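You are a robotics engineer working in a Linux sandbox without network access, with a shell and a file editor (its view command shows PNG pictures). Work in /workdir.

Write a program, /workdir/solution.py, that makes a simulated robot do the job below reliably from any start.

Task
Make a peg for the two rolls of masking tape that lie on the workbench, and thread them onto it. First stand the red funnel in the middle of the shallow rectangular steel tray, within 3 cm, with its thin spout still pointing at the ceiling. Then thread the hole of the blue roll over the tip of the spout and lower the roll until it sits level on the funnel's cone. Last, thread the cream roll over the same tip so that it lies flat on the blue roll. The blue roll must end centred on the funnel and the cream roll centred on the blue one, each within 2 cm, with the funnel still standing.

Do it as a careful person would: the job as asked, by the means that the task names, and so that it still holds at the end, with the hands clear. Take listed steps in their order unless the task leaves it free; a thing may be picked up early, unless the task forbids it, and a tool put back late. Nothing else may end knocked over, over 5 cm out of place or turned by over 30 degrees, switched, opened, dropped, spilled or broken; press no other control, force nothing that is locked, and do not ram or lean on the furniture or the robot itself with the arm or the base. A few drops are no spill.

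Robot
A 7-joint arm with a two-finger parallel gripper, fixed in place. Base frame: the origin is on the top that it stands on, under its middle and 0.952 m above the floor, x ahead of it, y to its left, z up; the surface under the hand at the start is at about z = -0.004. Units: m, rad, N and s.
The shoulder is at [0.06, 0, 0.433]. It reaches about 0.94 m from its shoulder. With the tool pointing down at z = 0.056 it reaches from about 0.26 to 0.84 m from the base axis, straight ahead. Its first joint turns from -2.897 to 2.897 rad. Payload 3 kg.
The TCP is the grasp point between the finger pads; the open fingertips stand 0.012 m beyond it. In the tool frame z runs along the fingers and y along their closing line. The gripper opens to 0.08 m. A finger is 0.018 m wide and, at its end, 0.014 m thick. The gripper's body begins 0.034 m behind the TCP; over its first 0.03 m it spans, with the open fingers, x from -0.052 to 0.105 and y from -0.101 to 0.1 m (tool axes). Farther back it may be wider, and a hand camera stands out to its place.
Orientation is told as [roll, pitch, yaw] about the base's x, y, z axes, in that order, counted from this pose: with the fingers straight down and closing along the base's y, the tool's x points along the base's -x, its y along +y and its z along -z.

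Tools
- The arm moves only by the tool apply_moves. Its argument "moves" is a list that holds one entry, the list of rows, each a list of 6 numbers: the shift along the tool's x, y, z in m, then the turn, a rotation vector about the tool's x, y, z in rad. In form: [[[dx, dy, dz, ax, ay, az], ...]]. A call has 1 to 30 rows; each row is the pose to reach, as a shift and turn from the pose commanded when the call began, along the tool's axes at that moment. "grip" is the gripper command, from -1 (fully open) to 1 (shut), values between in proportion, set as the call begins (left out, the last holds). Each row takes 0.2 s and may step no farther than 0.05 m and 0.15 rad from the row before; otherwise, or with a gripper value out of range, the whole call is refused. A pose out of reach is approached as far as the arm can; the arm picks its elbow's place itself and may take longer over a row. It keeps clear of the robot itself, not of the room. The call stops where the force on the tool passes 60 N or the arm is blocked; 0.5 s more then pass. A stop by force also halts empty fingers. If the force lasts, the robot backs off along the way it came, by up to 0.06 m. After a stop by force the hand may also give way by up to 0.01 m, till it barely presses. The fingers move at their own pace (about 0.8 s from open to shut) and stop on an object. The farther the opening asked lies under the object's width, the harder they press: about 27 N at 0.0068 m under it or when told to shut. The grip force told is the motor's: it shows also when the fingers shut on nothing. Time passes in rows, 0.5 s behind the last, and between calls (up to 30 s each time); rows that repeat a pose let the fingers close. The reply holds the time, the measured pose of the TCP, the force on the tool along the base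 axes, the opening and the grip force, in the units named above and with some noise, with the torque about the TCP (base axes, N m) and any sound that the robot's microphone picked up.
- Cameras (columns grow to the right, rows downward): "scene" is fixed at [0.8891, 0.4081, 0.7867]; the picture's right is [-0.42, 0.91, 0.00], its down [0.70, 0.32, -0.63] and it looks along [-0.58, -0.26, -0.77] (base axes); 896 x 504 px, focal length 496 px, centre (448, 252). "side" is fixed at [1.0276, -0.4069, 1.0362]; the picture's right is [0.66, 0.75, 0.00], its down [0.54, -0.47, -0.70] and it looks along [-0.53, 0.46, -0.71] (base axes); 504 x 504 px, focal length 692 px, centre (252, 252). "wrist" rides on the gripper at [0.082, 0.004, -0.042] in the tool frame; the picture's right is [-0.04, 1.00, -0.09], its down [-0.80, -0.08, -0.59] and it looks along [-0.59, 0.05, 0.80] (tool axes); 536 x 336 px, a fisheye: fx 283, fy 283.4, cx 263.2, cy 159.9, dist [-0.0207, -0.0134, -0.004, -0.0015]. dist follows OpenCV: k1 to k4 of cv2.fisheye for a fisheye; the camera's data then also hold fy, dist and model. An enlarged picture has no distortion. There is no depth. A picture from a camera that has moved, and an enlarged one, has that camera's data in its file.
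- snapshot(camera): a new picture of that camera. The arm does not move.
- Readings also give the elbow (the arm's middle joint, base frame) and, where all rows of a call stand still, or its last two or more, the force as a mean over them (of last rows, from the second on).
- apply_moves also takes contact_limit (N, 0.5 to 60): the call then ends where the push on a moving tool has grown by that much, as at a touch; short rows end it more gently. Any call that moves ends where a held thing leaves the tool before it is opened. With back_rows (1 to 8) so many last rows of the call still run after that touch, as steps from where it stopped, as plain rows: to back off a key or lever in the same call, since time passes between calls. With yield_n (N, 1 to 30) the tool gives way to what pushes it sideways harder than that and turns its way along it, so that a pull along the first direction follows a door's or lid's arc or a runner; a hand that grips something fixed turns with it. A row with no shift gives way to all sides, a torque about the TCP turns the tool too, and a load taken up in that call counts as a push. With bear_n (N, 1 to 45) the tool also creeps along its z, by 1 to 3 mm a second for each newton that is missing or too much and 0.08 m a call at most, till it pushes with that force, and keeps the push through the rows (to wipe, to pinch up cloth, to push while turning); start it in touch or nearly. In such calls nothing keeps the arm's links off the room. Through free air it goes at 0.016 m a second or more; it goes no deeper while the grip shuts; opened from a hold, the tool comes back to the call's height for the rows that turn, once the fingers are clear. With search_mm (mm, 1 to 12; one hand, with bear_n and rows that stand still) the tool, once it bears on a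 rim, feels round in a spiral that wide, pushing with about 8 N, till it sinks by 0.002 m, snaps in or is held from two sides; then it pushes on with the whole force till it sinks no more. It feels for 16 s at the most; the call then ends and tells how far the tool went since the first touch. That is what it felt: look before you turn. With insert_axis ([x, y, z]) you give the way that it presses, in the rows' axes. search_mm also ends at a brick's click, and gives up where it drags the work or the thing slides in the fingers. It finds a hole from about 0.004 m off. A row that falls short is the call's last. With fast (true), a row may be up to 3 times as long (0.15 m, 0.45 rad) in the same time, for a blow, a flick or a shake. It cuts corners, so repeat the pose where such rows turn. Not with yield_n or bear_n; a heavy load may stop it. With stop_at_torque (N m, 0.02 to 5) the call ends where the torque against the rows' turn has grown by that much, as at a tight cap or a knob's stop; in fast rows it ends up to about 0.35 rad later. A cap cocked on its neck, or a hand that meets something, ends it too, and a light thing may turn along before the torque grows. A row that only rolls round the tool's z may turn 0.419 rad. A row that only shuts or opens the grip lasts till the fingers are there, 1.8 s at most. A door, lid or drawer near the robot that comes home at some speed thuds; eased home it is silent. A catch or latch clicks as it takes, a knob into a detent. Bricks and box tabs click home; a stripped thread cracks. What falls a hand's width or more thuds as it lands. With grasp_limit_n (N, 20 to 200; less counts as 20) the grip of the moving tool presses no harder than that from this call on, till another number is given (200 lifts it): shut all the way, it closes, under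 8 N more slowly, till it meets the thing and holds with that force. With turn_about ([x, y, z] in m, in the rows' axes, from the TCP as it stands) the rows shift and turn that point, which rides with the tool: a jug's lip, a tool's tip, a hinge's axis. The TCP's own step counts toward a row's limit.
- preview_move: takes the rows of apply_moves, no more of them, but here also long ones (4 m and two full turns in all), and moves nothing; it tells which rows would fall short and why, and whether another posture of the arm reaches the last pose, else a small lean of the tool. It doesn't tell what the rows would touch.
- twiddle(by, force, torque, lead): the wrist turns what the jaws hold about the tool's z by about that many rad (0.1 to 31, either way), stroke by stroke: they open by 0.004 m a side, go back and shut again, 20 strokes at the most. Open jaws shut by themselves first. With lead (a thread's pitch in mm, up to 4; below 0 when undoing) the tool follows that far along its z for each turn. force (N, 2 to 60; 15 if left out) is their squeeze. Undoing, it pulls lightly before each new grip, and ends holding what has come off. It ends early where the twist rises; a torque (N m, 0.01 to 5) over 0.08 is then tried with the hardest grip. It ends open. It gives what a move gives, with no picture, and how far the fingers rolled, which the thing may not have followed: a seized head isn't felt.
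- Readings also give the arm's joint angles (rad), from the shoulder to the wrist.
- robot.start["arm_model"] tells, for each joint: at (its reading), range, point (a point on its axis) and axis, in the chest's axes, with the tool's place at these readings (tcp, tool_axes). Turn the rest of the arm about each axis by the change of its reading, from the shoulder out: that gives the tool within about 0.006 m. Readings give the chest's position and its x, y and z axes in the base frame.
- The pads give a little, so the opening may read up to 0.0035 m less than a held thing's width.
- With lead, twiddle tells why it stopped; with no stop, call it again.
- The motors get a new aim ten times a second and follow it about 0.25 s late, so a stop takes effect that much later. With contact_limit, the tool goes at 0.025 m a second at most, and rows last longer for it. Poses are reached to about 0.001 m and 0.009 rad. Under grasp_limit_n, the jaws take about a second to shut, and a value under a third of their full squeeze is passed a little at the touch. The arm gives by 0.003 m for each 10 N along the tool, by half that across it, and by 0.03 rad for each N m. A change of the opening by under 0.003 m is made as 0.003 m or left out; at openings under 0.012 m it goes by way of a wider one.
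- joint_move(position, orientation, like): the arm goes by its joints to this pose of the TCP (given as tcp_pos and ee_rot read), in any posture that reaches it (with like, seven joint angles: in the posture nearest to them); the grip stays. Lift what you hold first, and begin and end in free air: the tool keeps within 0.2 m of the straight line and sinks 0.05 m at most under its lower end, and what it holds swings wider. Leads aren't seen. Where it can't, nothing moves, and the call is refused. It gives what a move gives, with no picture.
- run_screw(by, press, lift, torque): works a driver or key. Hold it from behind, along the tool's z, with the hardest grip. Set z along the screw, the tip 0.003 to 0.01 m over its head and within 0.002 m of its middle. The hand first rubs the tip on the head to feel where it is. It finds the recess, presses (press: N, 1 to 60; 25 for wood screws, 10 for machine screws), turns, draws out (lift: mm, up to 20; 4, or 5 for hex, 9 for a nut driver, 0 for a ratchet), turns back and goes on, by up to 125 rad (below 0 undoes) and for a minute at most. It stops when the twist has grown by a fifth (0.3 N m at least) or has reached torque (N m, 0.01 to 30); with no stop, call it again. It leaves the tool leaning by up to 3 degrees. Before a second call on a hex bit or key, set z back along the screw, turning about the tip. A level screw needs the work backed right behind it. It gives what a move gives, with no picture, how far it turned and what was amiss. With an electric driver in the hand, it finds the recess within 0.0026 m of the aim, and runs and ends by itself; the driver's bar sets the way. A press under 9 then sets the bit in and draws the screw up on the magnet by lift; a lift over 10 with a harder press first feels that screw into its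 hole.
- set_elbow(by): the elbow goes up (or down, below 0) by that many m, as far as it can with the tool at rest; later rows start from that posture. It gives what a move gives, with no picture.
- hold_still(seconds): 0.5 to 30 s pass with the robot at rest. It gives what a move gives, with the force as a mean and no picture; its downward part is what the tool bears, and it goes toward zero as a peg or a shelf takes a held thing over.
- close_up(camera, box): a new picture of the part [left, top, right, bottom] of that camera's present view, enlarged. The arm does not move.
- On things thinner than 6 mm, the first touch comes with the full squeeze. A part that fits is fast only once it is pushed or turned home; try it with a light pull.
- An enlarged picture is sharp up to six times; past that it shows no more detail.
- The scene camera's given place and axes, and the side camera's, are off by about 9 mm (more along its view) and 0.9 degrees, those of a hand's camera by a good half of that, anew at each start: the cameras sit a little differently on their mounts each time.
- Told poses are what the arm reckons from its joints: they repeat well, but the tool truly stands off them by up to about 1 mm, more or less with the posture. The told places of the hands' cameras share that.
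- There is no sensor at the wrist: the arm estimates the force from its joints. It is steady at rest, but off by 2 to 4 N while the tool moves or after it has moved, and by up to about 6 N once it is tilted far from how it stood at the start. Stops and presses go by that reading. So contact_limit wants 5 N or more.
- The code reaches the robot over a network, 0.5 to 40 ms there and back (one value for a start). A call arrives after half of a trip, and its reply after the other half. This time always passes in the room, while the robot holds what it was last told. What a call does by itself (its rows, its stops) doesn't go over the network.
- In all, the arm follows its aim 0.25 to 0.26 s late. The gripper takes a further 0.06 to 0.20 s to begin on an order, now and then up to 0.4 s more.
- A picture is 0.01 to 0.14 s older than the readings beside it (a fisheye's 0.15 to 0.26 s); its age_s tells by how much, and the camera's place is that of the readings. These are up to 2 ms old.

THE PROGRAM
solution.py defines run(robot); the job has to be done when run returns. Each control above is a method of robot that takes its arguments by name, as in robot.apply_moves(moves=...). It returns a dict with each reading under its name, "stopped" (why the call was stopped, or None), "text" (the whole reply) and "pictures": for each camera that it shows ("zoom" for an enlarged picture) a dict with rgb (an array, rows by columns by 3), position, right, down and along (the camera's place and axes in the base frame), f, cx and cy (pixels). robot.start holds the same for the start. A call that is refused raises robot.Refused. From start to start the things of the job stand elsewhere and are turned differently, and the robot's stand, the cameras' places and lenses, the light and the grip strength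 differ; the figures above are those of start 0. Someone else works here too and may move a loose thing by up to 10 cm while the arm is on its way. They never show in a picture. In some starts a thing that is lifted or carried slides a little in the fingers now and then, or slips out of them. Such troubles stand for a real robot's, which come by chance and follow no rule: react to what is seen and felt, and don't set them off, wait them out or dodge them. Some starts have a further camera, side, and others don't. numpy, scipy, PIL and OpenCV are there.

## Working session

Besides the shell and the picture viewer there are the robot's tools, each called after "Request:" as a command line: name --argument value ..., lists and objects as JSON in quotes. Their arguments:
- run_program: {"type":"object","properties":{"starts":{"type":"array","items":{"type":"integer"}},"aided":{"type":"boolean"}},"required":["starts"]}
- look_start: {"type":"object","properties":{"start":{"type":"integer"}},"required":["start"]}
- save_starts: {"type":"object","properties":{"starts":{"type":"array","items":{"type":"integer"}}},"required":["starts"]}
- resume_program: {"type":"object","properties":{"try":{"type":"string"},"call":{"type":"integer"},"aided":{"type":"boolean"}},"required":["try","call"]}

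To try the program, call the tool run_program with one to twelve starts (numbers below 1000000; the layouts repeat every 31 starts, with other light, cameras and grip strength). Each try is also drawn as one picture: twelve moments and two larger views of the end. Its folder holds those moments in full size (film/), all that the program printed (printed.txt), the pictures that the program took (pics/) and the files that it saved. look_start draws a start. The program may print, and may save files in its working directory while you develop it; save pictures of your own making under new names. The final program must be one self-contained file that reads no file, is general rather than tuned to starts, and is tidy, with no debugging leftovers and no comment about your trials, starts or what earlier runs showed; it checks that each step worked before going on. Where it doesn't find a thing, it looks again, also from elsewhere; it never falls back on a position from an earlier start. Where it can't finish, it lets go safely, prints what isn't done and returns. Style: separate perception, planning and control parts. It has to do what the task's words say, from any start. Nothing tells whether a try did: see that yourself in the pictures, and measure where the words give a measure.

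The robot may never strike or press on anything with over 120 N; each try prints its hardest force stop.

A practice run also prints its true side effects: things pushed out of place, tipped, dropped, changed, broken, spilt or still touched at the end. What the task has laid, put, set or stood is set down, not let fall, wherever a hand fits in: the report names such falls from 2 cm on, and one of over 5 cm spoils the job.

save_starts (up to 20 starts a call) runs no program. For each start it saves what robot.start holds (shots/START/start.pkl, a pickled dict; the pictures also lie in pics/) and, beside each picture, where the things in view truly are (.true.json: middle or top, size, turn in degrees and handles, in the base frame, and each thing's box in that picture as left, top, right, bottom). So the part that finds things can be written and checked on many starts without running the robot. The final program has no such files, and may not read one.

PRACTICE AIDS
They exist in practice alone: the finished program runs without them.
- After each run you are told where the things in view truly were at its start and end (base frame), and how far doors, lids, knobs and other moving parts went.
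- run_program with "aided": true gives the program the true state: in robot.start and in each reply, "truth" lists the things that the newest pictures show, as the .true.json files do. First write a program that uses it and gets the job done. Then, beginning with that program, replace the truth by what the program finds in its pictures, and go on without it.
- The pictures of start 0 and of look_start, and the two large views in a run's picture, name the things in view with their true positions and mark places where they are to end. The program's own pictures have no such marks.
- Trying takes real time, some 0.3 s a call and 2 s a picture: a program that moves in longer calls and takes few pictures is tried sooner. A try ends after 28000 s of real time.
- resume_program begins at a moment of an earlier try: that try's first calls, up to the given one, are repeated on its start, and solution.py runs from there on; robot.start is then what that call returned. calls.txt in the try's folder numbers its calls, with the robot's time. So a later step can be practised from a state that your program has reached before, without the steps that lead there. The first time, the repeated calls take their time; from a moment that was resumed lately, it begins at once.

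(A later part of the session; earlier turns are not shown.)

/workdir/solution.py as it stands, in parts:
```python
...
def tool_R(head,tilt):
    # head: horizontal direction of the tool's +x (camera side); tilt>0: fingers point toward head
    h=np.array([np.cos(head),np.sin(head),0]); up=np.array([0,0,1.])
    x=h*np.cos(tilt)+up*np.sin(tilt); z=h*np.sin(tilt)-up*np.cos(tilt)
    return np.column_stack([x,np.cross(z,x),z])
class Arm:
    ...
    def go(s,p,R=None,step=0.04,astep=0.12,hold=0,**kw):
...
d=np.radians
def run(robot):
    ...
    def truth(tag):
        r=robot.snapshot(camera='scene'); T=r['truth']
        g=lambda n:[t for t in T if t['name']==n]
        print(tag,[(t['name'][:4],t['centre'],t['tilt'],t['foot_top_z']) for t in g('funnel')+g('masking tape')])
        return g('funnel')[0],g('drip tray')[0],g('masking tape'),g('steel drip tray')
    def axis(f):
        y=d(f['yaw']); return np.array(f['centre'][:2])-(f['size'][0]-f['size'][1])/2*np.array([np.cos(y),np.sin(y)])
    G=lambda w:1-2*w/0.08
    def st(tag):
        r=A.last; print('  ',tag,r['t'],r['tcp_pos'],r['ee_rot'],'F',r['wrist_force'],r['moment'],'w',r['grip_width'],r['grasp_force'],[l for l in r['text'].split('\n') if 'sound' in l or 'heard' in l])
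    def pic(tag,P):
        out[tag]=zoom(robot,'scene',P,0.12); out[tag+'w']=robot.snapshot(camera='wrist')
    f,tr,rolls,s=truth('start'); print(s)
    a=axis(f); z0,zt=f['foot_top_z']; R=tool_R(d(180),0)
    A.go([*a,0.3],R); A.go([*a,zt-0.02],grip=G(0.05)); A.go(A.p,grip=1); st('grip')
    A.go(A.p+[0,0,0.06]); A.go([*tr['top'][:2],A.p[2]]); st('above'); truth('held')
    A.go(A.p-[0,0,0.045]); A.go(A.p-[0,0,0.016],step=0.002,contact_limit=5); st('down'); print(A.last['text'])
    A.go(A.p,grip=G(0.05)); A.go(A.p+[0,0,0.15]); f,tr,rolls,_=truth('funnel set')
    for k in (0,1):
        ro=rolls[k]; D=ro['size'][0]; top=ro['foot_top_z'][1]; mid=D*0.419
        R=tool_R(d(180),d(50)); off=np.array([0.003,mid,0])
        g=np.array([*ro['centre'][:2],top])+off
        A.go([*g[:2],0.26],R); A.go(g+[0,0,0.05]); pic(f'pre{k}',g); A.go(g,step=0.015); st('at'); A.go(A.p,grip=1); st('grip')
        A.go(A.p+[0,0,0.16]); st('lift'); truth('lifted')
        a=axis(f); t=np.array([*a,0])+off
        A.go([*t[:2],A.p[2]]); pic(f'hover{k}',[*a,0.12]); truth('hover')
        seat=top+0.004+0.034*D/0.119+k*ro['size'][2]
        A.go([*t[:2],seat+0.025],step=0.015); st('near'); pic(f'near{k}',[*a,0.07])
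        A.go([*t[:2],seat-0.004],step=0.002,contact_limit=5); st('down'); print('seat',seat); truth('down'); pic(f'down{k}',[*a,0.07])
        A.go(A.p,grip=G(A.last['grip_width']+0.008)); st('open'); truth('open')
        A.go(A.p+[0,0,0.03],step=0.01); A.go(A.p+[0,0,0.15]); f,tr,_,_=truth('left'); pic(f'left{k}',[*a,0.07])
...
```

View /workdir/runs/004_start8/film.png

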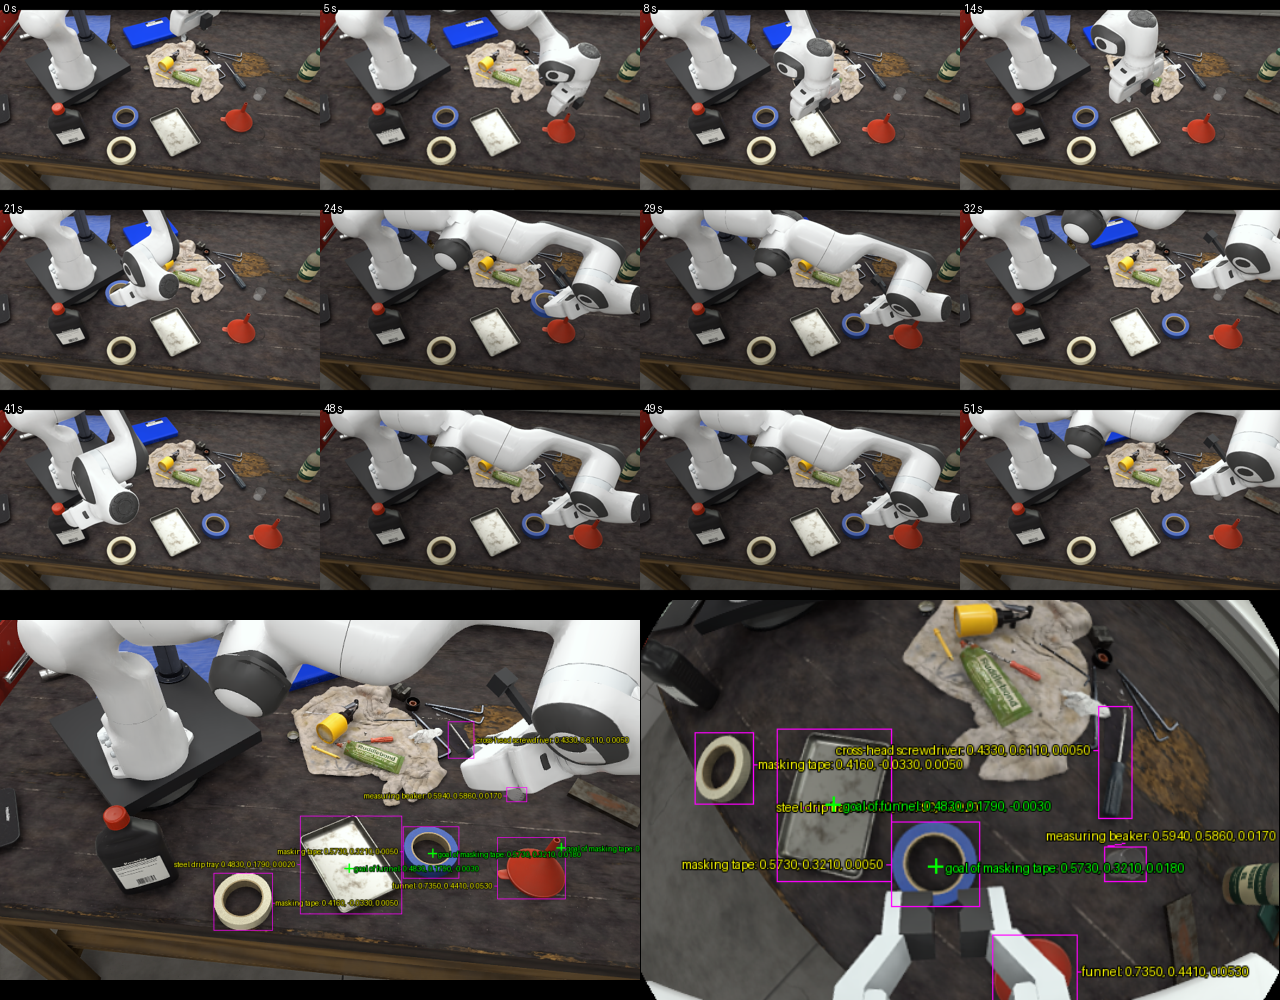

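```bash
cd /workdir && python3 - <<'EOF'
s=open('solution.py').read()
s=s.replace("A.go([*a,0.3],R); A.go([*a,zt-0.02],grip=G(0.05));","A.go([*a,0.3],R); truth('0.3'); A.go([*a,0.22],R); truth('0.22'); A.go([*a,0.15],R); a=axis(truth('0.15')[0]); A.go([*a,0.15],R); A.go([*a,zt-0.02],grip=G(0.05));")
s=s.replace("A.go([*g[:2],0.26],R);","A.go([*g[:2],0.26],R,grip=G(0.05));")
s=s.replace("R=tool_R(d(180),d(50)); off=np.array([0.003,mid,0])","R=tool_R(d(180),d(50)); off=np.array([0.003,mid,0])")
open('solution.py','w').write(s)
EOF
```

```text
(no output)
```

Request:
run_program --starts '[8]' --aided true

```text
start 8: the program ran to its end; ended at 50 s after 70 calls; force stops 0; side effects: none; picture: runs/005_start8/film.png
truly, at the start (base frame, m): funnel middle [0.61, 0.414, 0.053], turned -138.0 degrees; drip tray top [0.483, 0.179, -0.003], turned -14.0 degrees; masking tape middle [0.302, 0.066, 0.005], turned 167.0 degrees; masking tape middle [0.416, -0.033, 0.005], turned -103.0 degrees; jointing paste tube middle [0.3, 0.416, 0.006], turned 26.0 degrees; yellow oil can middle [0.181, 0.405, 0.022], turned 154.0 degrees; red screwdriver middle [0.25, 0.44, -0.001], turned -144.0 degrees; yellow spout middle [0.218, 0.346, -0.002], turned 9.0 degrees; oil can trigger middle [0.168, 0.467, 0.043], turned to -0.0 degrees (shut 0.0, open 12.0); steel drip tray middle [0.483, 0.179, 0.002], turned -14.0 degrees; small screw middle [0.233, 0.464, -0.003], turned -53.0 degrees; oily rag middle [0.237, 0.458, -0.005], its own corners [[0.238, 0.278, -0.006], [0.458, 0.47, -0.006], [0.142, 0.632, -0.006], [0.046, 0.378, -0.006]], 100% lying open; black pump head middle [0.176, 0.435, 0.018], turned 154.0 degrees; crumpled tissue middle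 [0.335, 0.573, 0.001], its own corners [[0.334, 0.535, -0.005], [0.357, 0.563, -0.005], [0.352, 0.619, -0.006], [0.309, 0.559, -0.005]], 91% lying open; pump outlet middle [0.161, 0.496, 0.025], turned to -0.0 degrees (shut 0.0, open 4.0); thickest hex key middle [0.332, 0.576, -0.003], turned 136.0 degrees
truly, at the end (base frame, m): funnel middle [0.469, 0.171, 0.064], turned -136.0 degrees; drip tray top [0.483, 0.179, -0.003], turned -14.0 degrees; masking tape middle [0.475, 0.176, 0.046], turned 164.0 degrees; masking tape middle [0.479, 0.18, 0.07], turned -104.0 degrees; steel drip tray middle [0.483, 0.179, 0.002], turned -14.0 degrees; jointing paste tube middle [0.3, 0.416, 0.006], turned 26.0 degrees; yellow spout middle [0.218, 0.346, -0.002], turned 9.0 degrees; red screwdriver middle [0.25, 0.44, -0.001], turned -144.0 degrees; yellow oil can middle [0.181, 0.405, 0.022], turned 154.0 degrees; lid middle [0.25, -0.144, 0.201], turned -112.0 degrees; oily rag middle [0.237, 0.458, -0.005], its own corners [[0.238, 0.278, -0.006], [0.458, 0.47, -0.006], [0.142, 0.632, -0.006], [0.046, 0.378, -0.006]], 100% lying open; black pump head middle [0.176, 0.435, 0.018], turned 154.0 degrees
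truly, parts that move: oil can trigger turns from 0 (shut) to 12 (open) degrees: -0 at the start, -0 to -0 on the way, -0 at the end; pump outlet turns from 0 (shut) to 4 (open) degrees: -0 at the start, -0 to -0 on the way, -0 at the end
 the commanded pose now lies on the row's line, as far along as the tool got
   down 27.8 [0.478, 0.2295, 0.0658] [-0.002, 0.873, 0.0] F [0.8, 2.2, 1.5] [0.07, -0.08, 0.27] w 0.0171 37.9 []
seat 0.051857142857142866
down [('funn', [0.469, 0.177, 0.064], 6, [-0.004, 0.132]), ('mask', [0.476, 0.185, 0.054], 0, [0.042, 0.066]), ('mask', [0.416, -0.033, 0.005], 0, [-0.007, 0.017])]
   open 29.3 [0.478, 0.2295, 0.0658] [-0.002, 0.873, 0.0] F [0.8, 2.1, 1.2] [0.11, -0.09, 0.25] w 0.025 0.1 []
open [('funn', [0.47, 0.171, 0.064], 7, [-0.005, 0.134]), ('mask', [0.475, 0.179, 0.047], 11, [0.024, 0.069]), ('mask', [0.416, -0.033, 0.005], 0, [-0.007, 0.017])]
left [('funn', [0.47, 0.171, 0.064], 7, [-0.005, 0.134]), ('mask', [0.475, 0.179, 0.047], 11, [0.024, 0.069]), ('mask', [0.416, -0.033, 0.005], 0, [-0.007, 0.017])]
   at 36.5 [0.4182, 0.0121, 0.0165] [-0.002, 0.871, -0.002] F [1.0, 0.8, 0.8] [0.05, -0.02, 0.21] w 0.0501 0.0 []
   grip 38.1 [0.4182, 0.0121, 0.0165] [-0.003, 0.871, -0.003] F [0.8, 0.8, 0.6] [0.03, -0.03, 0.19] w 0.0168 38.2 []
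   lift 39.6 [0.4179, 0.0116, 0.1771] [0.0, 0.871, 0.0] F [-1.0, -0.3, 0.8] [0.18, -0.08, -0.03] w 0.0168 38.0 []
lifted [('funn', [0.47, 0.171, 0.064], 7, [-0.005, 0.134]), ('mask', [0.475, 0.179, 0.047], 11, [0.024, 0.069]), ('mask', [0.415, -0.033, 0.165], 0, [0.153, 0.178])]
hover [('funn', [0.47, 0.171, 0.064], 7, [-0.005, 0.134]), ('mask', [0.475, 0.179, 0.047], 11, [0.024, 0.069]), ('mask', [0.477, 0.179, 0.165], 0, [0.153, 0.178])]
   near 43.1 [0.4797, 0.2231, 0.101] [0.0, 0.871, 0.0] F [-0.1, 0.3, 2.5] [-0.01, -0.14, 0.19] w 0.0168 37.8 []
STOP stopped in row 12: the force on the tool changed by as much as was asked; the commanded pose now lies on the row's line, as far along as the tool got
   down 46.1 [0.48, 0.223, 0.0831] [-0.006, 0.871, -0.005] F [-0.6, 0.3, 3.8] [-0.05, -0.14, 0.15] w 0.0168 38.2 []
seat 0.07585714285714287
down [('funn', [0.472, 0.175, 0.064], 7, [-0.005, 0.133]), ('mask', [0.475, 0.176, 0.047], 0, [0.035, 0.059]), ('mask', [0.478, 0.178, 0.071], 0, [0.059, 0.084])]
   open 47.1 [0.48, 0.223, 0.083] [-0.006, 0.871, -0.005] F [-0.3, 0.6, 2.5] [0.03, -0.18, 0.16] w 0.0248 0.3 []
open [('funn', [0.471, 0.172, 0.064], 7, [-0.005, 0.133]), ('mask', [0.477, 0.177, 0.046], 7, [0.026, 0.066]), ('mask', [0.481, 0.182, 0.07], 7, [0.05, 0.09])]
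left [('funn', [0.469, 0.171, 0.064], 7, [-0.005, 0.134]), ('mask', [0.475, 0.176, 0.046], 7, [0.026, 0.066]), ('mask', [0.479, 0.18, 0.07], 7, [0.05, 0.09])]
```

```bash
cd /workdir && grep -v -E '^(t:|tcp_pos|ee_rot|wrist_f|moment|grip_w|grasp_f|joint|elbow|chest)' runs/005_start8/printed.txt | head -20 | cut -c1-170; python3 -c "
import pickle,cv2,numpy as np
o=pickle.load(open('runs/005_start8/out.pkl','rb'))
g=lambda k:o[k]['pictures']['zoom']['rgb'][:,180:716,::-1]
w=lambda k:o[k+'w']['pictures']['wrist']['rgb'][...,::-1]
ks=['hover0','down0','left1']
cv2.imwrite('pics/a.png',np.vstack([np.hstack([g(k) for k in ks]),np.hstack([w(k) for k in ks])]))
"
```

```text
start [('funn', [0.61, 0.414, 0.053], 0, [-0.007, 0.114]), ('mask', [0.302, 0.066, 0.005], 0, [-0.007, 0.017]), ('mask', [0.416, -0.033, 0.005], 0, [-0.007, 0.017])]
[{'name': 'steel drip tray', 'centre': [0.483, 0.179, 0.002], 'size': [0.194, 0.135, 0.017], 'yaw': -14.0, 'tilt': 0, 'foot_top_z': [-0.007, 0.01]}]
0.3 [('funn', [0.61, 0.414, 0.053], 0, [-0.007, 0.114]), ('mask', [0.302, 0.066, 0.005], 0, [-0.007, 0.017]), ('mask', [0.416, -0.033, 0.005], 0, [-0.007, 0.017])]
0.22 [('funn', [0.61, 0.414, 0.053], 0, [-0.007, 0.114]), ('mask', [0.302, 0.066, 0.005], 0, [-0.007, 0.017]), ('mask', [0.416, -0.033, 0.005], 0, [-0.007, 0.017])]
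0.15 [('funn', [0.61, 0.414, 0.053], 0, [-0.007, 0.114]), ('mask', [0.302, 0.066, 0.005], 0, [-0.007, 0.017]), ('mask', [0.416, -0.033, 0.005], 0, [-0.007, 0.017])]
   grip 6.7 [0.6175, 0.4206, 0.0938] [0.002, 0.0, 0.0] F [-1.3, -0.3, 0.5] [0.11, -0.04, 0.12] w 0.0154 38.2 []
   above 9.5 [0.4825, 0.1793, 0.1544] [0.002, -0.002, 0.0] F [1.1, 0.9, 0.4] [0.06, 0.2, -0.03] w 0.0154 38.2 []
held [('funn', [0.475, 0.173, 0.114], 0, [0.054, 0.175]), ('mask', [0.302, 0.066, 0.005], 0, [-0.007, 0.017]), ('mask', [0.416, -0.033, 0.005], 0, [-0.007, 0.017])]
STOP stopped in row 5: the force on the tool changed by as much as was asked; the commanded pose now lies on the row's line, as far along as the tool got
   down 11.9 [0.4834, 0.1795, 0.1042] [0.0, 0.0, 0.0] F [0.4, -0.5, 0.5] [0.21, 0.15, 0.28] w 0.0154 38.5 []
stopped in row 5: the force on the tool changed by as much as was asked; the commanded pose now lies on the row's line, as far along as the tool got
funnel set [('funn', [0.468, 0.177, 0.064], 6, [-0.005, 0.133]), ('mask', [0.302, 0.066, 0.005], 0, [-0.007, 0.017]), ('mask', [0.416, -0.033, 0.005], 0, [-0.007, 0.017])
   at 19.4 [0.3047, 0.1109, 0.017] [0.005, 0.872, 0.0] F [0.9, 1.5, 2.5] [-0.05, -0.05, 0.31] w 0.0495 0.1 []
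   grip 20.6 [0.3046, 0.1109, 0.017] [0.005, 0.871, 0.005] F [0.9, 1.4, 2.3] [-0.07, -0.01, 0.3] w 0.0171 38.0 []
   lift 21.9 [0.3038, 0.1106, 0.1768] [0.005, 0.871, 0.007] F [-0.5, 1.2, 0.1] [0.01, 0.01, 0.12] w 0.0171 38.0 []
lifted [('funn', [0.468, 0.177, 0.064], 6, [-0.005, 0.133]), ('mask', [0.302, 0.066, 0.165], 0, [0.153, 0.177]), ('mask', [0.416, -0.033, 0.005], 0, [-0.007, 0.017])]
hover [('funn', [0.468, 0.177, 0.064], 6, [-0.005, 0.133]), ('mask', [0.476, 0.185, 0.165], 0, [0.153, 0.177]), ('mask', [0.416, -0.033, 0.005], 0, [-0.007, 0.017])]
   near 25.6 [0.4784, 0.2291, 0.0773] [0.007, 0.871, 0.007] F [-0.2, 1.4, -0.5] [-0.02, 0.01, 0.29] w 0.0171 38.2 []
STOP stopped in row 8: the force on the tool changed by as much as was asked; the commanded pose now lies on the row's line, as far along as the tool got
   down 27.8 [0.478, 0.2295, 0.0658] [-0.002, 0.873, 0.0] F [0.8, 2.2, 1.5] [0.07, -0.08, 0.27] w 0.0171 37.9 []
```

View /workdir/pics/a.png

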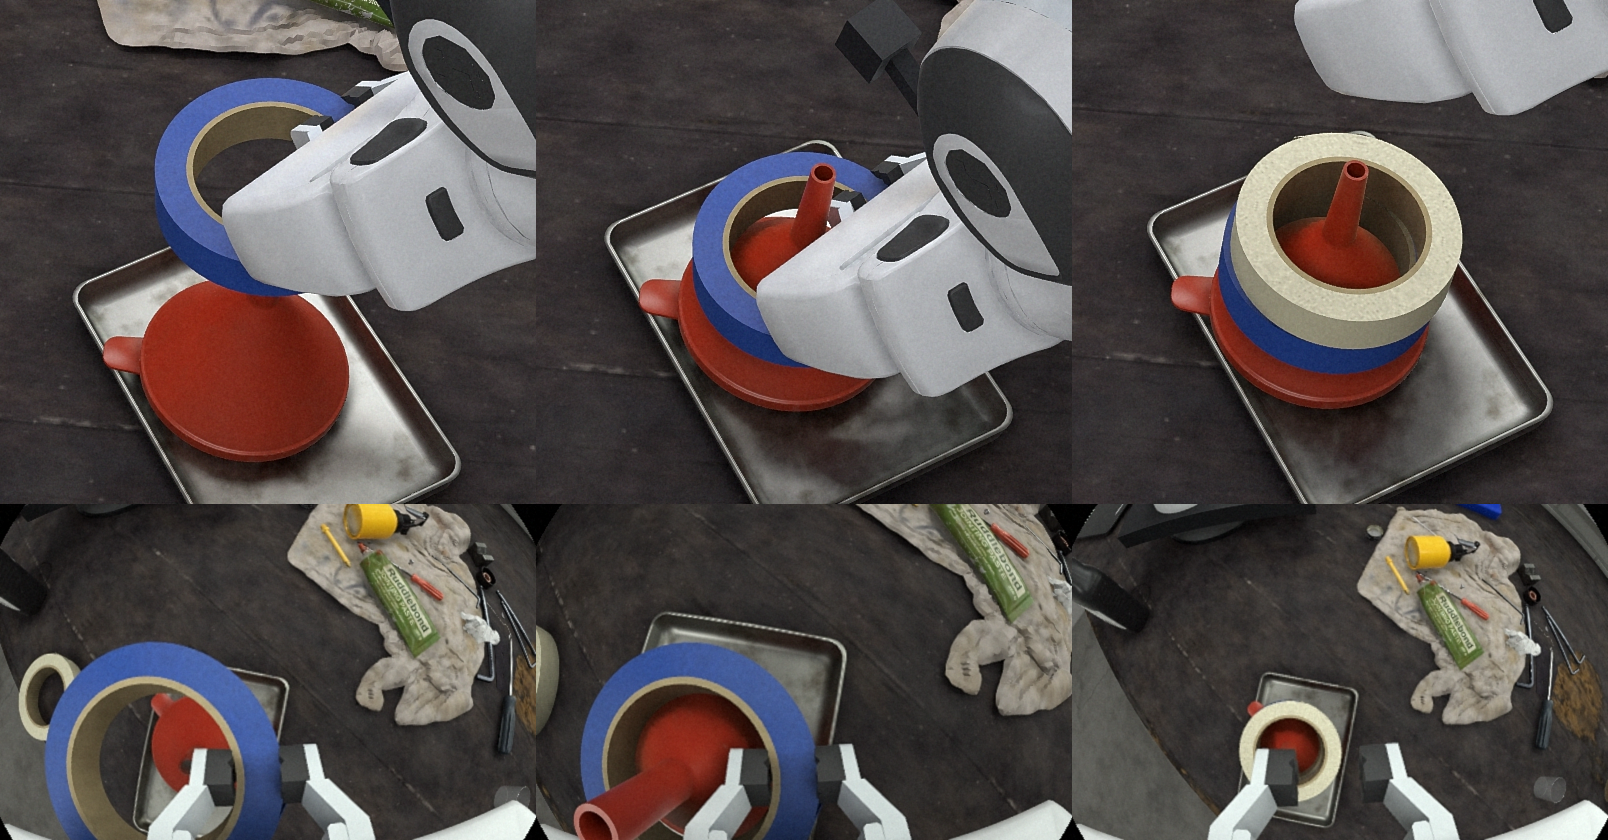

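Request:
save_starts --starts '[31,32,33,34,35,36,37,38,39,40,41,42,43,44,45,46,47,48,49,50]'

```text
shots/31: start.pkl, pics/000_scene.true.json, pics/000_wrist.true.json, pics/000_side.true.json
shots/32: start.pkl, pics/000_scene.true.json, pics/000_wrist.true.json, pics/000_side.true.json
shots/33: start.pkl, pics/000_scene.true.json, pics/000_wrist.true.json, pics/000_side.true.json
shots/34: start.pkl, pics/000_scene.true.json, pics/000_wrist.true.json, pics/000_side.true.json
shots/35: start.pkl, pics/000_scene.true.json, pics/000_wrist.true.json, pics/000_side.true.json
shots/36: start.pkl, pics/000_scene.true.json, pics/000_wrist.true.json, pics/000_side.true.json
shots/37: start.pkl, pics/000_scene.true.json, pics/000_wrist.true.json, pics/000_side.true.json
shots/38: start.pkl, pics/000_scene.true.json, pics/000_wrist.true.json, pics/000_side.true.json
shots/39: start.pkl, pics/000_scene.true.json, pics/000_wrist.true.json, pics/000_side.true.json
shots/40: start.pkl, pics/000_scene.true.json, pics/000_wrist.true.json, pics/000_side.true.json
shots/41: start.pkl, pics/000_scene.true.json, pics/000_wrist.true.json, pics/000_side.true.json
shots/42: start.pkl, pics/000_scene.true.json, pics/000_wrist.true.json, pics/000_side.true.json
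shots/43: start.pkl, pics/000_scene.true.json, pics/000_wrist.true.json, pics/000_side.true.json
shots/44: start.pkl, pics/000_scene.true.json, pics/000_wrist.true.json, pics/000_side.true.json
shots/45: start.pkl, pics/000_scene.true.json, pics/000_wrist.true.json, pics/000_side.true.json
shots/46: start.pkl, pics/000_scene.true.json, pics/000_wrist.true.json, pics/000_side.true.json
shots/47: start.pkl, pics/000_scene.true.json, pics/000_wrist.true.json, pics/000_side.true.json
shots/48: start.pkl, pics/000_scene.true.json, pics/000_wrist.true.json, pics/000_side.true.json
shots/49: start.pkl, pics/000_scene.true.json, pics/000_wrist.true.json, pics/000_side.true.json
shots/50: start.pkl, pics/000_scene.true.json, pics/000_wrist.true.json, pics/000_side.true.json
```

```bash
cd /workdir
python3 -c "
import json,glob,collections
N=collections.defaultdict(list)
for f in glob.glob('shots/*/pics/*.true.json'):
    for t in json.load(open(f))['things']:
        if 'foot_top_z' in t: N[t['name']].append((t['foot_top_z'][1],t['size']))
for k,v in N.items():
    if max(v)[0]>0.03 or 'tray' in k: print(k,len(v),max(v),min(v))
for s in (4,35,0,31):
    print([(t['name'],t.get('centre'),t['size']) for t in json.load(open(f'shots/{s}/pics/000_scene.true.json'))['things'][:4]])
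"
```

```text
funnel 120 (0.134, [0.145, 0.124, 0.134]) (0.108, [0.126, 0.107, 0.117])
green bottle cap 12 (0.178, [0.038, 0.038, 0.019]) (0.169, [0.035, 0.035, 0.017])
machine oil bottle 6 (0.175, [0.078, 0.078, 0.183]) (0.175, [0.078, 0.078, 0.183])
steel drip tray 90 (0.017, [0.212, 0.148, 0.019]) (0.008, [0.187, 0.131, 0.017])
lid 24 (0.26, [0.035, 0.035, 0.024]) (0.169, [0.071, 0.071, 0.046])
motor oil bottle 6 (0.209, [0.113, 0.056, 0.216]) (0.202, [0.113, 0.055, 0.207])
jointing paste tube 63 (0.039, [0.04, 0.061, 0.173]) (0.027, [0.034, 0.053, 0.15])
yellow oil can 48 (0.063, [0.064, 0.064, 0.081]) (0.048, [0.056, 0.056, 0.071])
black pump head 39 (0.051, [0.051, 0.042, 0.128]) (0.042, [0.046, 0.038, 0.115])
penetrating oil can 9 (0.162, [0.07, 0.07, 0.164]) (0.155, [0.071, 0.071, 0.163])
deionised water bottle 6 (0.257, [0.076, 0.076, 0.265]) (0.238, [0.081, 0.081, 0.246])
measuring beaker 6 (0.05, [0.045, 0.044, 0.053]) (0.036, [0.042, 0.041, 0.045])
[('funnel', [0.268, -0.029, 0.064], [0.145, 0.124, 0.135]), ('drip tray', None, [0.202, 0.138]), ('masking tape', [0.787, -0.059, 0.01], [0.121, 0.121, 0.027]), ('masking tape', [0.948, 0.014, 0.01], [0.121, 0.121, 0.027])]
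[('funnel', [0.268, -0.029, 0.064], [0.145, 0.124, 0.135]), ('drip tray', None, [0.202, 0.138]), ('masking tape', [0.787, -0.059, 0.01], [0.121, 0.121, 0.027]), ('masking tape', [0.948, 0.014, 0.01], [0.121, 0.121, 0.027])]
[('funnel', [0.686, 0.172, 0.063], [0.145, 0.124, 0.135]), ('drip tray', None, [0.202, 0.138]), ('masking tape', [0.229, 0.119, 0.009], [0.121, 0.121, 0.027]), ('masking tape', [0.197, -0.059, 0.009], [0.121, 0.121, 0.027])]
[('funnel', [0.686, 0.172, 0.063], [0.145, 0.124, 0.135]), ('drip tray', None, [0.202, 0.138]), ('masking tape', [0.229, 0.119, 0.009], [0.121, 0.121, 0.027]), ('masking tape', [0.197, -0.059, 0.009], [0.121, 0.121, 0.027])]
```

```bash
mkdir -p /workdir/dev/src && cd /workdir && cat > dev/src/00_head.py <<'EOF'
"""Stand the funnel in the steel tray and thread two rolls of tape onto its spout.

The parts, in order: the robot's geometry, perception, planning, control and the job.
Lengths are in metres, angles in radians and places in the base frame.
"""
import itertools
from dataclasses import dataclass

import cv2
import numpy as np
from scipy import ndimage
from scipy.spatial.transform import Rotation

EOF
cat > dev/src/10_geometry.py <<'EOF'
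# ======================================================================================
# Geometry
# ======================================================================================

UP = np.array([0.0, 0.0, 1.0])
TOOL_DOWN = np.diag([-1.0, 1.0, -1.0])
SHOULDER = np.array([0.06, 0.0, 0.433])
LINKS = np.array([SHOULDER, (0, 0, 0), (0, 0, 0.316), (0.0825, 0, 0), (-0.0825, 0, 0.384),
                  (0, 0, 0), (-0.088, 0, 0), (0, 0, 0.207)])
FULL_OPENING = 0.08
WORK_RADIUS = 1.08
PLATE = (np.array([-0.02, 0.04, 0.05]), np.array([0.172, 0.172, 0.05]))   # middle, half size
POST = (np.array([-0.155, 0.17]), 0.05)                                   # middle, radius
TRUNK = (SHOULDER[:2], 0.075)


def unit(v):
    return v / np.maximum(np.linalg.norm(v, axis=-1, keepdims=True), 1e-12)


def wrap(angle):
    return (angle + np.pi) % (2 * np.pi) - np.pi


def level(angle):
    """Horizontal unit vectors at the given headings."""
    return np.stack([np.cos(angle), np.sin(angle), np.zeros_like(angle)], axis=-1)


def heading_of(v):
    return np.arctan2(v[..., 1], v[..., 0])


def turn(rotvec):
    rotvec = np.asarray(rotvec, float)
    return Rotation.from_rotvec(rotvec.reshape(-1, 3)).as_matrix().reshape(rotvec.shape + (3,))


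def turn_between(first, second):
    """The rotation vector, in base axes, that takes one set of axes to another."""
    matrix = second @ np.swapaxes(first, -1, -2)
    return Rotation.from_matrix(matrix.reshape(-1, 3, 3)).as_rotvec().reshape(matrix.shape[:-1])


def pose_of(position, axes):
    pose = np.eye(4)
    pose[:3, :3], pose[:3, 3] = axes, position
    return pose


def shifted(pose, shift):
    return pose_of(pose[:3, 3] + shift, pose[:3, :3])


def placed(pose, points):
    """Points given in the frame of a pose (or of many poses), told in the outer frame."""
    return points @ np.swapaxes(pose[..., :3, :3], -1, -2) + pose[..., None, :3, 3]


def tool_axes(heading, lean):
    """The fingers lean toward a heading, with the hand's camera on the upper side."""
    x = level(heading) * np.cos(lean) + UP * np.sin(lean)
    z = level(heading) * np.sin(lean) - UP * np.cos(lean)
    return np.column_stack([x, np.cross(z, x), z])


def tool_pose(reading):
    axes = Rotation.from_euler("xyz", reading["ee_rot"]).as_matrix() @ TOOL_DOWN
    return pose_of(reading["tcp_pos"], axes)


def pose_gap(first, second):
    """Distance and angle between two poses."""
    return (np.linalg.norm(second[:3, 3] - first[:3, 3]),
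            np.linalg.norm(turn_between(first[:3, :3], second[:3, :3])))


def between(first, second, share):
    rotvec = turn_between(first[:3, :3], second[:3, :3])
    return pose_of(first[:3, 3] + share * (second[:3, 3] - first[:3, 3]),
                   turn(share * rotvec) @ first[:3, :3])


def box_distance(points, middle, half):
    outside = np.abs(points - middle) - half
    return np.linalg.norm(np.maximum(outside, 0), axis=-1) + np.minimum(outside.max(axis=-1), 0)


def stand_distance(points):
    """Distance from the robot's plate, post and trunk."""
    columns = [np.linalg.norm(points[..., :2] - at, axis=-1) - r for at, r in (POST, TRUNK)]
    return np.minimum.reduce([box_distance(points, *PLATE)] + columns)


def hand_boxes(opening):
    """Fingers and palm as boxes (middle, half size) in the tool frame."""
    boxes = [((0, 0, -0.073), (0.018, 0.102, 0.039))]
    for side in (-1, 1):
        boxes += [((0, side * (opening / 2 + 0.007), 0.003), (0.009, 0.007, 0.009)),
                  ((0, side * (opening / 2 + 0.017), -0.020), (0.0105, 0.009, 0.014))]
    return np.array(boxes)


EOF
cat > dev/src/20_views.py <<'EOF'
# ======================================================================================
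# Perception: pictures
# ======================================================================================

def redness(rgb):
    return (rgb[..., 0] - rgb[..., 1]) / (rgb[..., 0] + rgb[..., 1] + 25)


def blueness(rgb):
    return (rgb[..., 2] - rgb[..., 0]) / (rgb[..., 2] + rgb[..., 0] + 25)


def lightness(rgb):
    return np.log(np.minimum(rgb[..., 0], rgb[..., 1]) + 12)


def blur(image, sigma):
    return cv2.GaussianBlur(image.astype(np.float32), (0, 0), sigma)


def sample(image, pixels):
    """Bilinear samples of an image at an array of (column, row) places."""
    flat = pixels.reshape(-1, 2).astype(np.float32)
    padded = np.resize(flat, (-(-len(flat) // 512), 512, 2))
    values = cv2.remap(image, padded, None, cv2.INTER_LINEAR, borderMode=cv2.BORDER_REPLICATE)
    values = values.reshape((-1,) + image.shape[2:])[:len(flat)]
    return values.reshape(pixels.shape[:-1] + image.shape[2:])


class View:
    """A picture with its camera.

    A view from the hand also has the tool's pose, the opening, and the mount: the shift and
    turn, in the camera's own axes, by which the camera truly stands off its told place.
    """

    WIDEST = 1.0        # the fisheye's picture goes black beyond this angle

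    def __init__(self, picture, tool=None, opening=0.0, mount=None):
        self.rgb = np.asarray(picture["rgb"], np.float32)
        self.told = pose_of(picture["position"], np.column_stack(
            [picture["right"], picture["down"], picture["along"]]))
        self.focal = np.array([picture["f"], picture.get("fy", picture["f"])])
        self.centre = np.array([picture["cx"], picture["cy"]]) - 0.5
        self.bend = picture["dist"] if picture.get("model") == "fisheye" else None
        self.tool, self.opening = tool, opening
        self.remount(np.zeros(6) if mount is None else mount)

    def remount(self, mount):
        pose = self.told @ pose_of(mount[:3], turn(mount[3:]))
        self.position, self.axes = pose[:3, 3], pose[:3, :3]

    def _stretch(self, angle):
        square = angle * angle
        return 1 + square * np.polyval(self.bend[::-1], square)

    def project(self, points):
        """The pixels of points, and which of them lie in the picture."""
        local = (points - self.position) @ self.axes
        off = np.maximum(np.hypot(local[..., 0], local[..., 1]), 1e-9)
        angle = np.minimum(np.arctan2(off, local[..., 2]), 1.4)
        radius = np.tan(angle) if self.bend is None else angle * self._stretch(angle)
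        pixels = self.centre + self.focal * local[..., :2] * (radius / off)[..., None]
        rows, columns = self.rgb.shape[:2]
        inside = ((angle < self.WIDEST) & (pixels[..., 0] > 1) & (pixels[..., 0] < columns - 2)
                  & (pixels[..., 1] > 1) & (pixels[..., 1] < rows - 2))
        return pixels, inside

    def rays(self, pixels):
        flat = (pixels - self.centre) / self.focal
        radius = np.linalg.norm(flat, axis=-1, keepdims=True)
        angle = np.arctan(radius)
        if self.bend is not None:
            for _ in range(8):
                angle = np.minimum(radius / self._stretch(angle), 1.4)
        return np.concatenate([unit(flat) * np.sin(angle), np.cos(angle)], -1) @ self.axes.T

    def behind_hand(self, points, margin=0.002):
        """Which points the fingers or the palm hide."""
        hidden = np.zeros(points.shape[:-1], bool)
        if self.tool is not None:
            eye = (self.position - self.tool[:3, 3]) @ self.tool[:3, :3]
            inverse = 1 / ((points - self.position) @ self.tool[:3, :3] + 1e-12)
            for middle, half in hand_boxes(self.opening):
                mid, spread = (middle - eye) * inverse, (half + margin) * np.abs(inverse)
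                enter, leave = (mid - spread).max(-1), (mid + spread).min(-1)
                hidden |= (enter < leave) & (enter < 1) & (leave > 0)
        return hidden

    def colours(self, points, margin=0.006):
        """The colours seen toward points, and for which of them the view is open."""
        pixels, shown = self.project(points)
        shown[shown] = ~self.behind_hand(points[shown], margin)
        return sample(self.rgb, pixels), shown


EOF
cat > dev/src/22_spot.py <<'EOF'
# ======================================================================================
# Perception: rough search in one picture
# ======================================================================================

class PlanView:
    """A picture redrawn on level planes near the bench, where things have their true size."""

    CELL = 0.004

    def __init__(self, view, bench, middle=SHOULDER, reach=WORK_RADIUS):
        ticks = np.arange(-reach, reach, self.CELL)
        x, y = np.meshgrid(middle[0] + ticks, middle[1] + ticks)
        self.points = np.stack([x, y, np.full_like(x, bench)], axis=-1)
        self.view, self._layers = view, {}
        self.allowed = ((np.hypot(x - SHOULDER[0], y) < WORK_RADIUS)
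                        & (stand_distance(self.points) > -0.02))

    def layer(self, height):
        if height not in self._layers:
            self._layers[height] = self.view.colours(self.points + height * UP)
        return self._layers[height]

    def _around(self, image, radius):
        """For each cell, the image's values at twelve places on a circle round it."""
        steps = np.round(radius / self.CELL * level(np.arange(12) * np.pi / 6)).astype(int)
        return np.array([np.roll(image, (-dy, -dx), axis=(0, 1)) for dx, dy, _ in steps])

    def _peaks(self, score, least, count=3):
        score = blur(score, 1.0) * self.allowed
        rows, columns = np.nonzero((score == ndimage.maximum_filter(score, 15)) & (score > least))
        best = np.argsort(-score[rows, columns])[:count]
        return [(score[cell], cell) for cell in zip(rows[best], columns[best])]

    def rolls(self, colour, foot=0.0):
        """(score, place) of rings of the colour that lie at a height over the bench."""
        (top, shown), (bottom, _) = self.layer(foot + 0.025), self.layer(foot)
        if colour == "blue":
            upper, lower = (np.clip(blueness(rgb) / 0.3, 0, 1) for rgb in (top, bottom))
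        else:
            upper, lower = lightness(top), lightness(bottom)
            shown = shown & (blueness(top) > -0.3) & (blueness(top) < 0.1)
        face = self._around(np.where(shown, upper, upper.min()), 0.048)
        beyond = self._around(np.minimum(upper, lower), 0.071)
        hole = np.median(self._around(np.minimum(upper, lower), 0.02), axis=0)
        contrast = np.clip(np.minimum(face - beyond, face - hole), -0.3, 0.8) / 0.8
        peaks = self._peaks(contrast.mean(axis=0), 0.35)
        return [(score, self.points[cell] + foot * UP) for score, cell in peaks]

    def funnels(self):
        """(score, place) of red cones that stand mouth down."""
        red = [np.clip(redness(rgb) / 0.1 - 1.2, 0, 1) * shown
               for rgb, shown in map(self.layer, (0.0, 0.025, 0.06))]
        body = 0.7 * self._around(red[0], 0.046).mean(axis=0) + 0.15 * (red[1] + red[2])
        peaks = self._peaks(body - self._around(red[0], 0.075).mean(axis=0), 0.35)
        return [(score, self.points[cell]) for score, cell in peaks]

    def trays(self):
        """(score, place, heading, scale) of grey rectangles of the tray's size."""
        rgb, shown = self.layer(0.017)
        light = blur(lightness(rgb), 0.6)
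        grey = (np.abs(redness(rgb)) < 0.12) & (np.abs(blueness(rgb)) < 0.2) & shown
        layers = np.dstack([light, grey, shown]).astype(np.float32)
        size = light.shape[0]
        best = np.zeros((size, size, 3), np.float32)
        for degrees in range(0, 180, 5):
            warp = cv2.getRotationMatrix2D(((size - 1) / 2, (size - 1) / 2), degrees, 1)
            score, scale = self._rectangles(cv2.warpAffine(layers, warp, (size, size)))
            found = np.dstack([score, np.full_like(score, np.radians(degrees)), scale])
            found = cv2.warpAffine(found, warp, (size, size),
                                   flags=cv2.WARP_INVERSE_MAP | cv2.INTER_NEAREST)
            best = np.where(found[..., :1] > best[..., :1], found, best)
        return [(score, self.points[cell], *best[cell][1:])
                for score, cell in self._peaks(best[..., 0], 0.25)]

    def _rectangles(self, layers):
        """How well, and at what scale, a tray lying along the rows fits at each cell."""
        light, grey, shown = cv2.split(layers)
        dx, dy = (np.abs(cv2.Sobel(light, -1, *order)) / 4 for order in ((1, 0), (0, 1)))
        ends = cv2.blur(cv2.dilate(np.clip((dx - 2 * dy) / 0.2, 0, 1), np.ones((1, 3))), (1, 25))
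        sides = cv2.blur(cv2.dilate(np.clip((dy - 2 * dx) / 0.2, 0, 1), np.ones((3, 1))), (39, 1))
        scales = np.float32([0.9, 0.95, 1.0, 1.05])
        outlines = []
        for scale in scales:
            along, across = round(0.103 * scale / self.CELL), round(0.072 * scale / self.CELL)
            edges = np.array([np.roll(ends, along, 1), np.roll(ends, -along, 1),
                              np.roll(sides, across, 0), np.roll(sides, -across, 0)])
            outlines.append((edges.mean(axis=0) + edges.min(axis=0)) / 2)
        inner = cv2.blur(light, (39, 25))
        darkest = cv2.erode(cv2.blur(light + 9 * (1 - shown), (7, 7)), np.ones((47, 63)))
        metal = np.clip((inner - darkest) / 0.4, 0, 1) * cv2.blur(grey, (39, 25))
        return np.max(outlines, axis=0) * metal, scales[np.argmax(outlines, axis=0)]


EOF
cat > dev/build.sh <<'EOF'
#!/bin/bash
cd /workdir; cat dev/src/*.py > dev/lib.py
EOF
chmod +x dev/build.sh; dev/build.sh
cat > dev/t_spot.py <<'EOF'
import sys,json,pickle,time,os; sys.path.insert(0,'dev')
from lib import *
np.set_printoptions(precision=3,suppress=True,linewidth=200)
def truth(s):
    T=json.load(open(f'shots/{s%31}/pics/000_scene.true.json'))['things']; f=T[0]; y=np.radians(f['yaw'])
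    return dict(funnel=np.array(f['centre'][:2])-(f['size'][0]-f['size'][1])/2*np.array([np.cos(y),np.sin(y)]),tray=np.array(T[1]['top'][:2]),blue=np.array(T[2]['centre'][:2]),cream=np.array(T[3]['centre'][:2])),T
if __name__=='__main__':
  for s in sorted(map(int,os.listdir('shots'))):
    d=pickle.load(open(f'shots/{s}/start.pkl','rb')); tr,_=truth(s); out=f'{s:3d}'; t0=time.time()
    for cam in('scene','side'):
        P=PlanView(View(d['pictures'][cam]),-0.005)
        for k,c in dict(funnel=P.funnels(),tray=P.trays(),blue=P.rolls('blue'),cream=P.rolls('cream')).items():
            good=[x[0] for x in c if np.linalg.norm(x[1][:2]-tr[k])<0.085]; bad=[x[0] for x in c if np.linalg.norm(x[1][:2]-tr[k])>=0.085]
            g=max(good+[0]);b=max(bad+[0]); out+=f' {k[0]}{g*100:3.0f}/{b*100:2.0f}'+('!' if b>=g-0.05 else ' ')
        out+=' |'
    print(out,f'{time.time()-t0:.1f}')
EOF
python3 dev/t_spot.py
```

```text
  0 f 98/45  t100/55  b 73/42  c 93/50  | f 87/48  t100/67  b 64/ 0  c 95/56  | 2.0
  1 f 82/ 0  t 97/51  b 93/ 0  c 99/54  | f 85/53  t 99/49  b 87/66  c 99/56  | 2.0
  2 f 98/ 0  t 99/51  b 96/46  c 98/45  | f 99/37  t 92/48  b 94/ 0  c 98/41  | 2.0
  3 f 83/47  t100/56  b 65/39  c 96/53  | f 48/49! t 88/40  b 55/48  c 93/44  | 1.9
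  4 f 89/45  t 98/59  b 70/ 0  c 93/38  | f 91/ 0  t100/44  b 63/ 0  c 96/40  | 1.9
  5 f 94/ 0  t 98/49  b 87/ 0  c 93/ 0  | f 73/ 0  t 96/43  b 68/ 0  c 90/36  | 1.9
  6 f 73/ 0  t 92/41  b 59/ 0  c 84/44  | f 92/43  t 99/43  b 72/ 0  c 93/46  | 2.0
  7 f 96/60  t 94/51  b 95/ 0  c 91/46  | f 88/46  t 94/63  b 94/ 0  c 95/54  | 1.9
  8 f 98/59  t 95/48  b 95/40  c 97/43  | f 99/43  t 99/48  b 93/ 0  c 98/44  | 1.9
  9 f 78/65  t 99/43  b 79/ 0  c 94/ 0  | f 70/69! t100/44  b 66/46  c 98/62  | 1.8
 10 f 74/ 0  t 99/79  b 75/52  c 95/61  | f 91/39  t 98/40  b 79/ 0  c 88/36  | 2.0
 11 f 99/48  t 96/51  b 95/ 0  c 92/ 0  | f 92/ 0  t 99/53  b 89/37  c 97/54  | 2.0
 12 f 94/53  t 99/55  b 90/46  c 99/49  | f 82/ 0  t 99/46  b 83/37  c 98/50  | 2.0
 13 f 92/62  t 99/46  b 70/ 0  c 95/37  | f 89/ 0  t 95/49  b 72/ 0  c 96/37  | 2.1
 14 f 93/35  t 97/54  b 93/ 0  c 97/42  | f 75/ 0  t 98/50  b 96/63  c 98/50  | 2.1
 15 f 89/52  t 99/49  b 75/38  c 96/62  | f 91/ 0  t 98/53  b 72/ 0  c 97/37  | 2.1
 16 f 99/50  t 97/47  b 94/37  c 98/45  | f 99/58  t 95/58  b 96/51  c 96/46  | 2.0
 17 f 92/50  t 99/50  b 91/ 0  c 99/44  | f 94/55  t 99/52  b 92/ 0  c 99/46  | 1.9
 18 f 91/83  t100/50  b 67/42  c 97/53  | f 86/78  t 98/46  b 70/ 0  c 93/35  | 2.1
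 19 f 95/56  t 97/53  b 62/47  c 95/50  | f 91/41  t 89/46  b 70/ 0  c 96/49  | 2.1
 31 f 90/ 0  t100/42  b 61/ 0  c 86/36  | f 86/ 0  t 99/39  b 68/ 0  c 63/40  | 1.9
 32 f 92/53  t 98/47  b 90/47  c 99/47  | f 91/48  t 97/53  b 90/41  c 98/57  | 1.9
 33 f 91/54  t 94/47  b 92/ 0  c 97/36  | f 99/51  t 98/44  b 91/ 0  c 99/44  | 1.9
 34 f 75/60  t100/44  b 59/35  c 94/48  | f 90/45  t100/60  b 56/35  c 95/57  | 2.1
 35 f 74/45  t 89/54  b 74/ 0  c 95/53  | f 71/47  t 97/44  b 67/ 0  c 92/43  | 2.1
 36 f 92/55  t 99/59  b 84/61  c 99/56  | f 82/ 0  t 99/45  b 75/ 0  c 98/54  | 2.0
 37 f 95/45  t 99/51  b 78/37  c 96/64  | f 79/40  t100/47  b 62/ 0  c 95/45  | 1.9
 38 f 77/55  t 99/49  b 90/45  c 99/62  | f 91/ 0  t 93/56  b 94/ 0  c 92/47  | 1.9
 39 f 98/59  t 92/57  b 96/40  c 95/54  | f 94/43  t 98/57  b 91/ 0  c 96/36  | 2.0
 40 f 80/70  t100/45  b 70/53  c 97/63  | f 91/65  t100/47  b 66/ 0  c 91/48  | 1.9
 41 f 83/51  t 88/40  b 82/ 0  c 96/ 0  | f 74/53  t 99/57  b 72/ 0  c 94/47  | 2.1
 42 f 78/58  t 94/66  b 95/ 0  c 97/51  | f 99/ 0  t 89/52  b 96/ 0  c 95/ 0  | 1.9
 43 f 81/ 0  t 91/38  b 75/ 0  c 99/44  | f 99/43  t100/47  b 77/ 0  c 97/39  | 1.8
 44 f 86/ 0  t 82/39  b 57/ 0  c 83/ 0  | f 98/82  t 89/48  b 73/42  c 92/59  | 1.8
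 45 f 94/ 0  t 99/50  b 92/ 0  c 98/43  | f 96/ 0  t 99/44  b 93/ 0  c 97/ 0  | 1.8
 46 f 76/ 0  t 97/46  b 77/ 0  c 97/40  | f 94/59  t100/48  b 76/ 0  c 98/46  | 1.9
 47 f 90/ 0  t 94/48  b 92/40  c 97/60  | f 98/69  t 97/54  b 95/39  c 97/62  | 1.8
 48 f 98/ 0  t 99/68  b 92/ 0  c 99/47  | f 97/53  t100/46  b 87/44  c 99/48  | 1.7
 49 f 86/59  t100/64  b 56/37  c 93/61  | f 69/68! t 98/48  b 63/42  c 97/57  | 1.9
 50 f 69/57  t 99/52  b 57/47  c 93/54  | f 74/ 0  t 99/56  b 69/41  c 96/65  | 1.8
```

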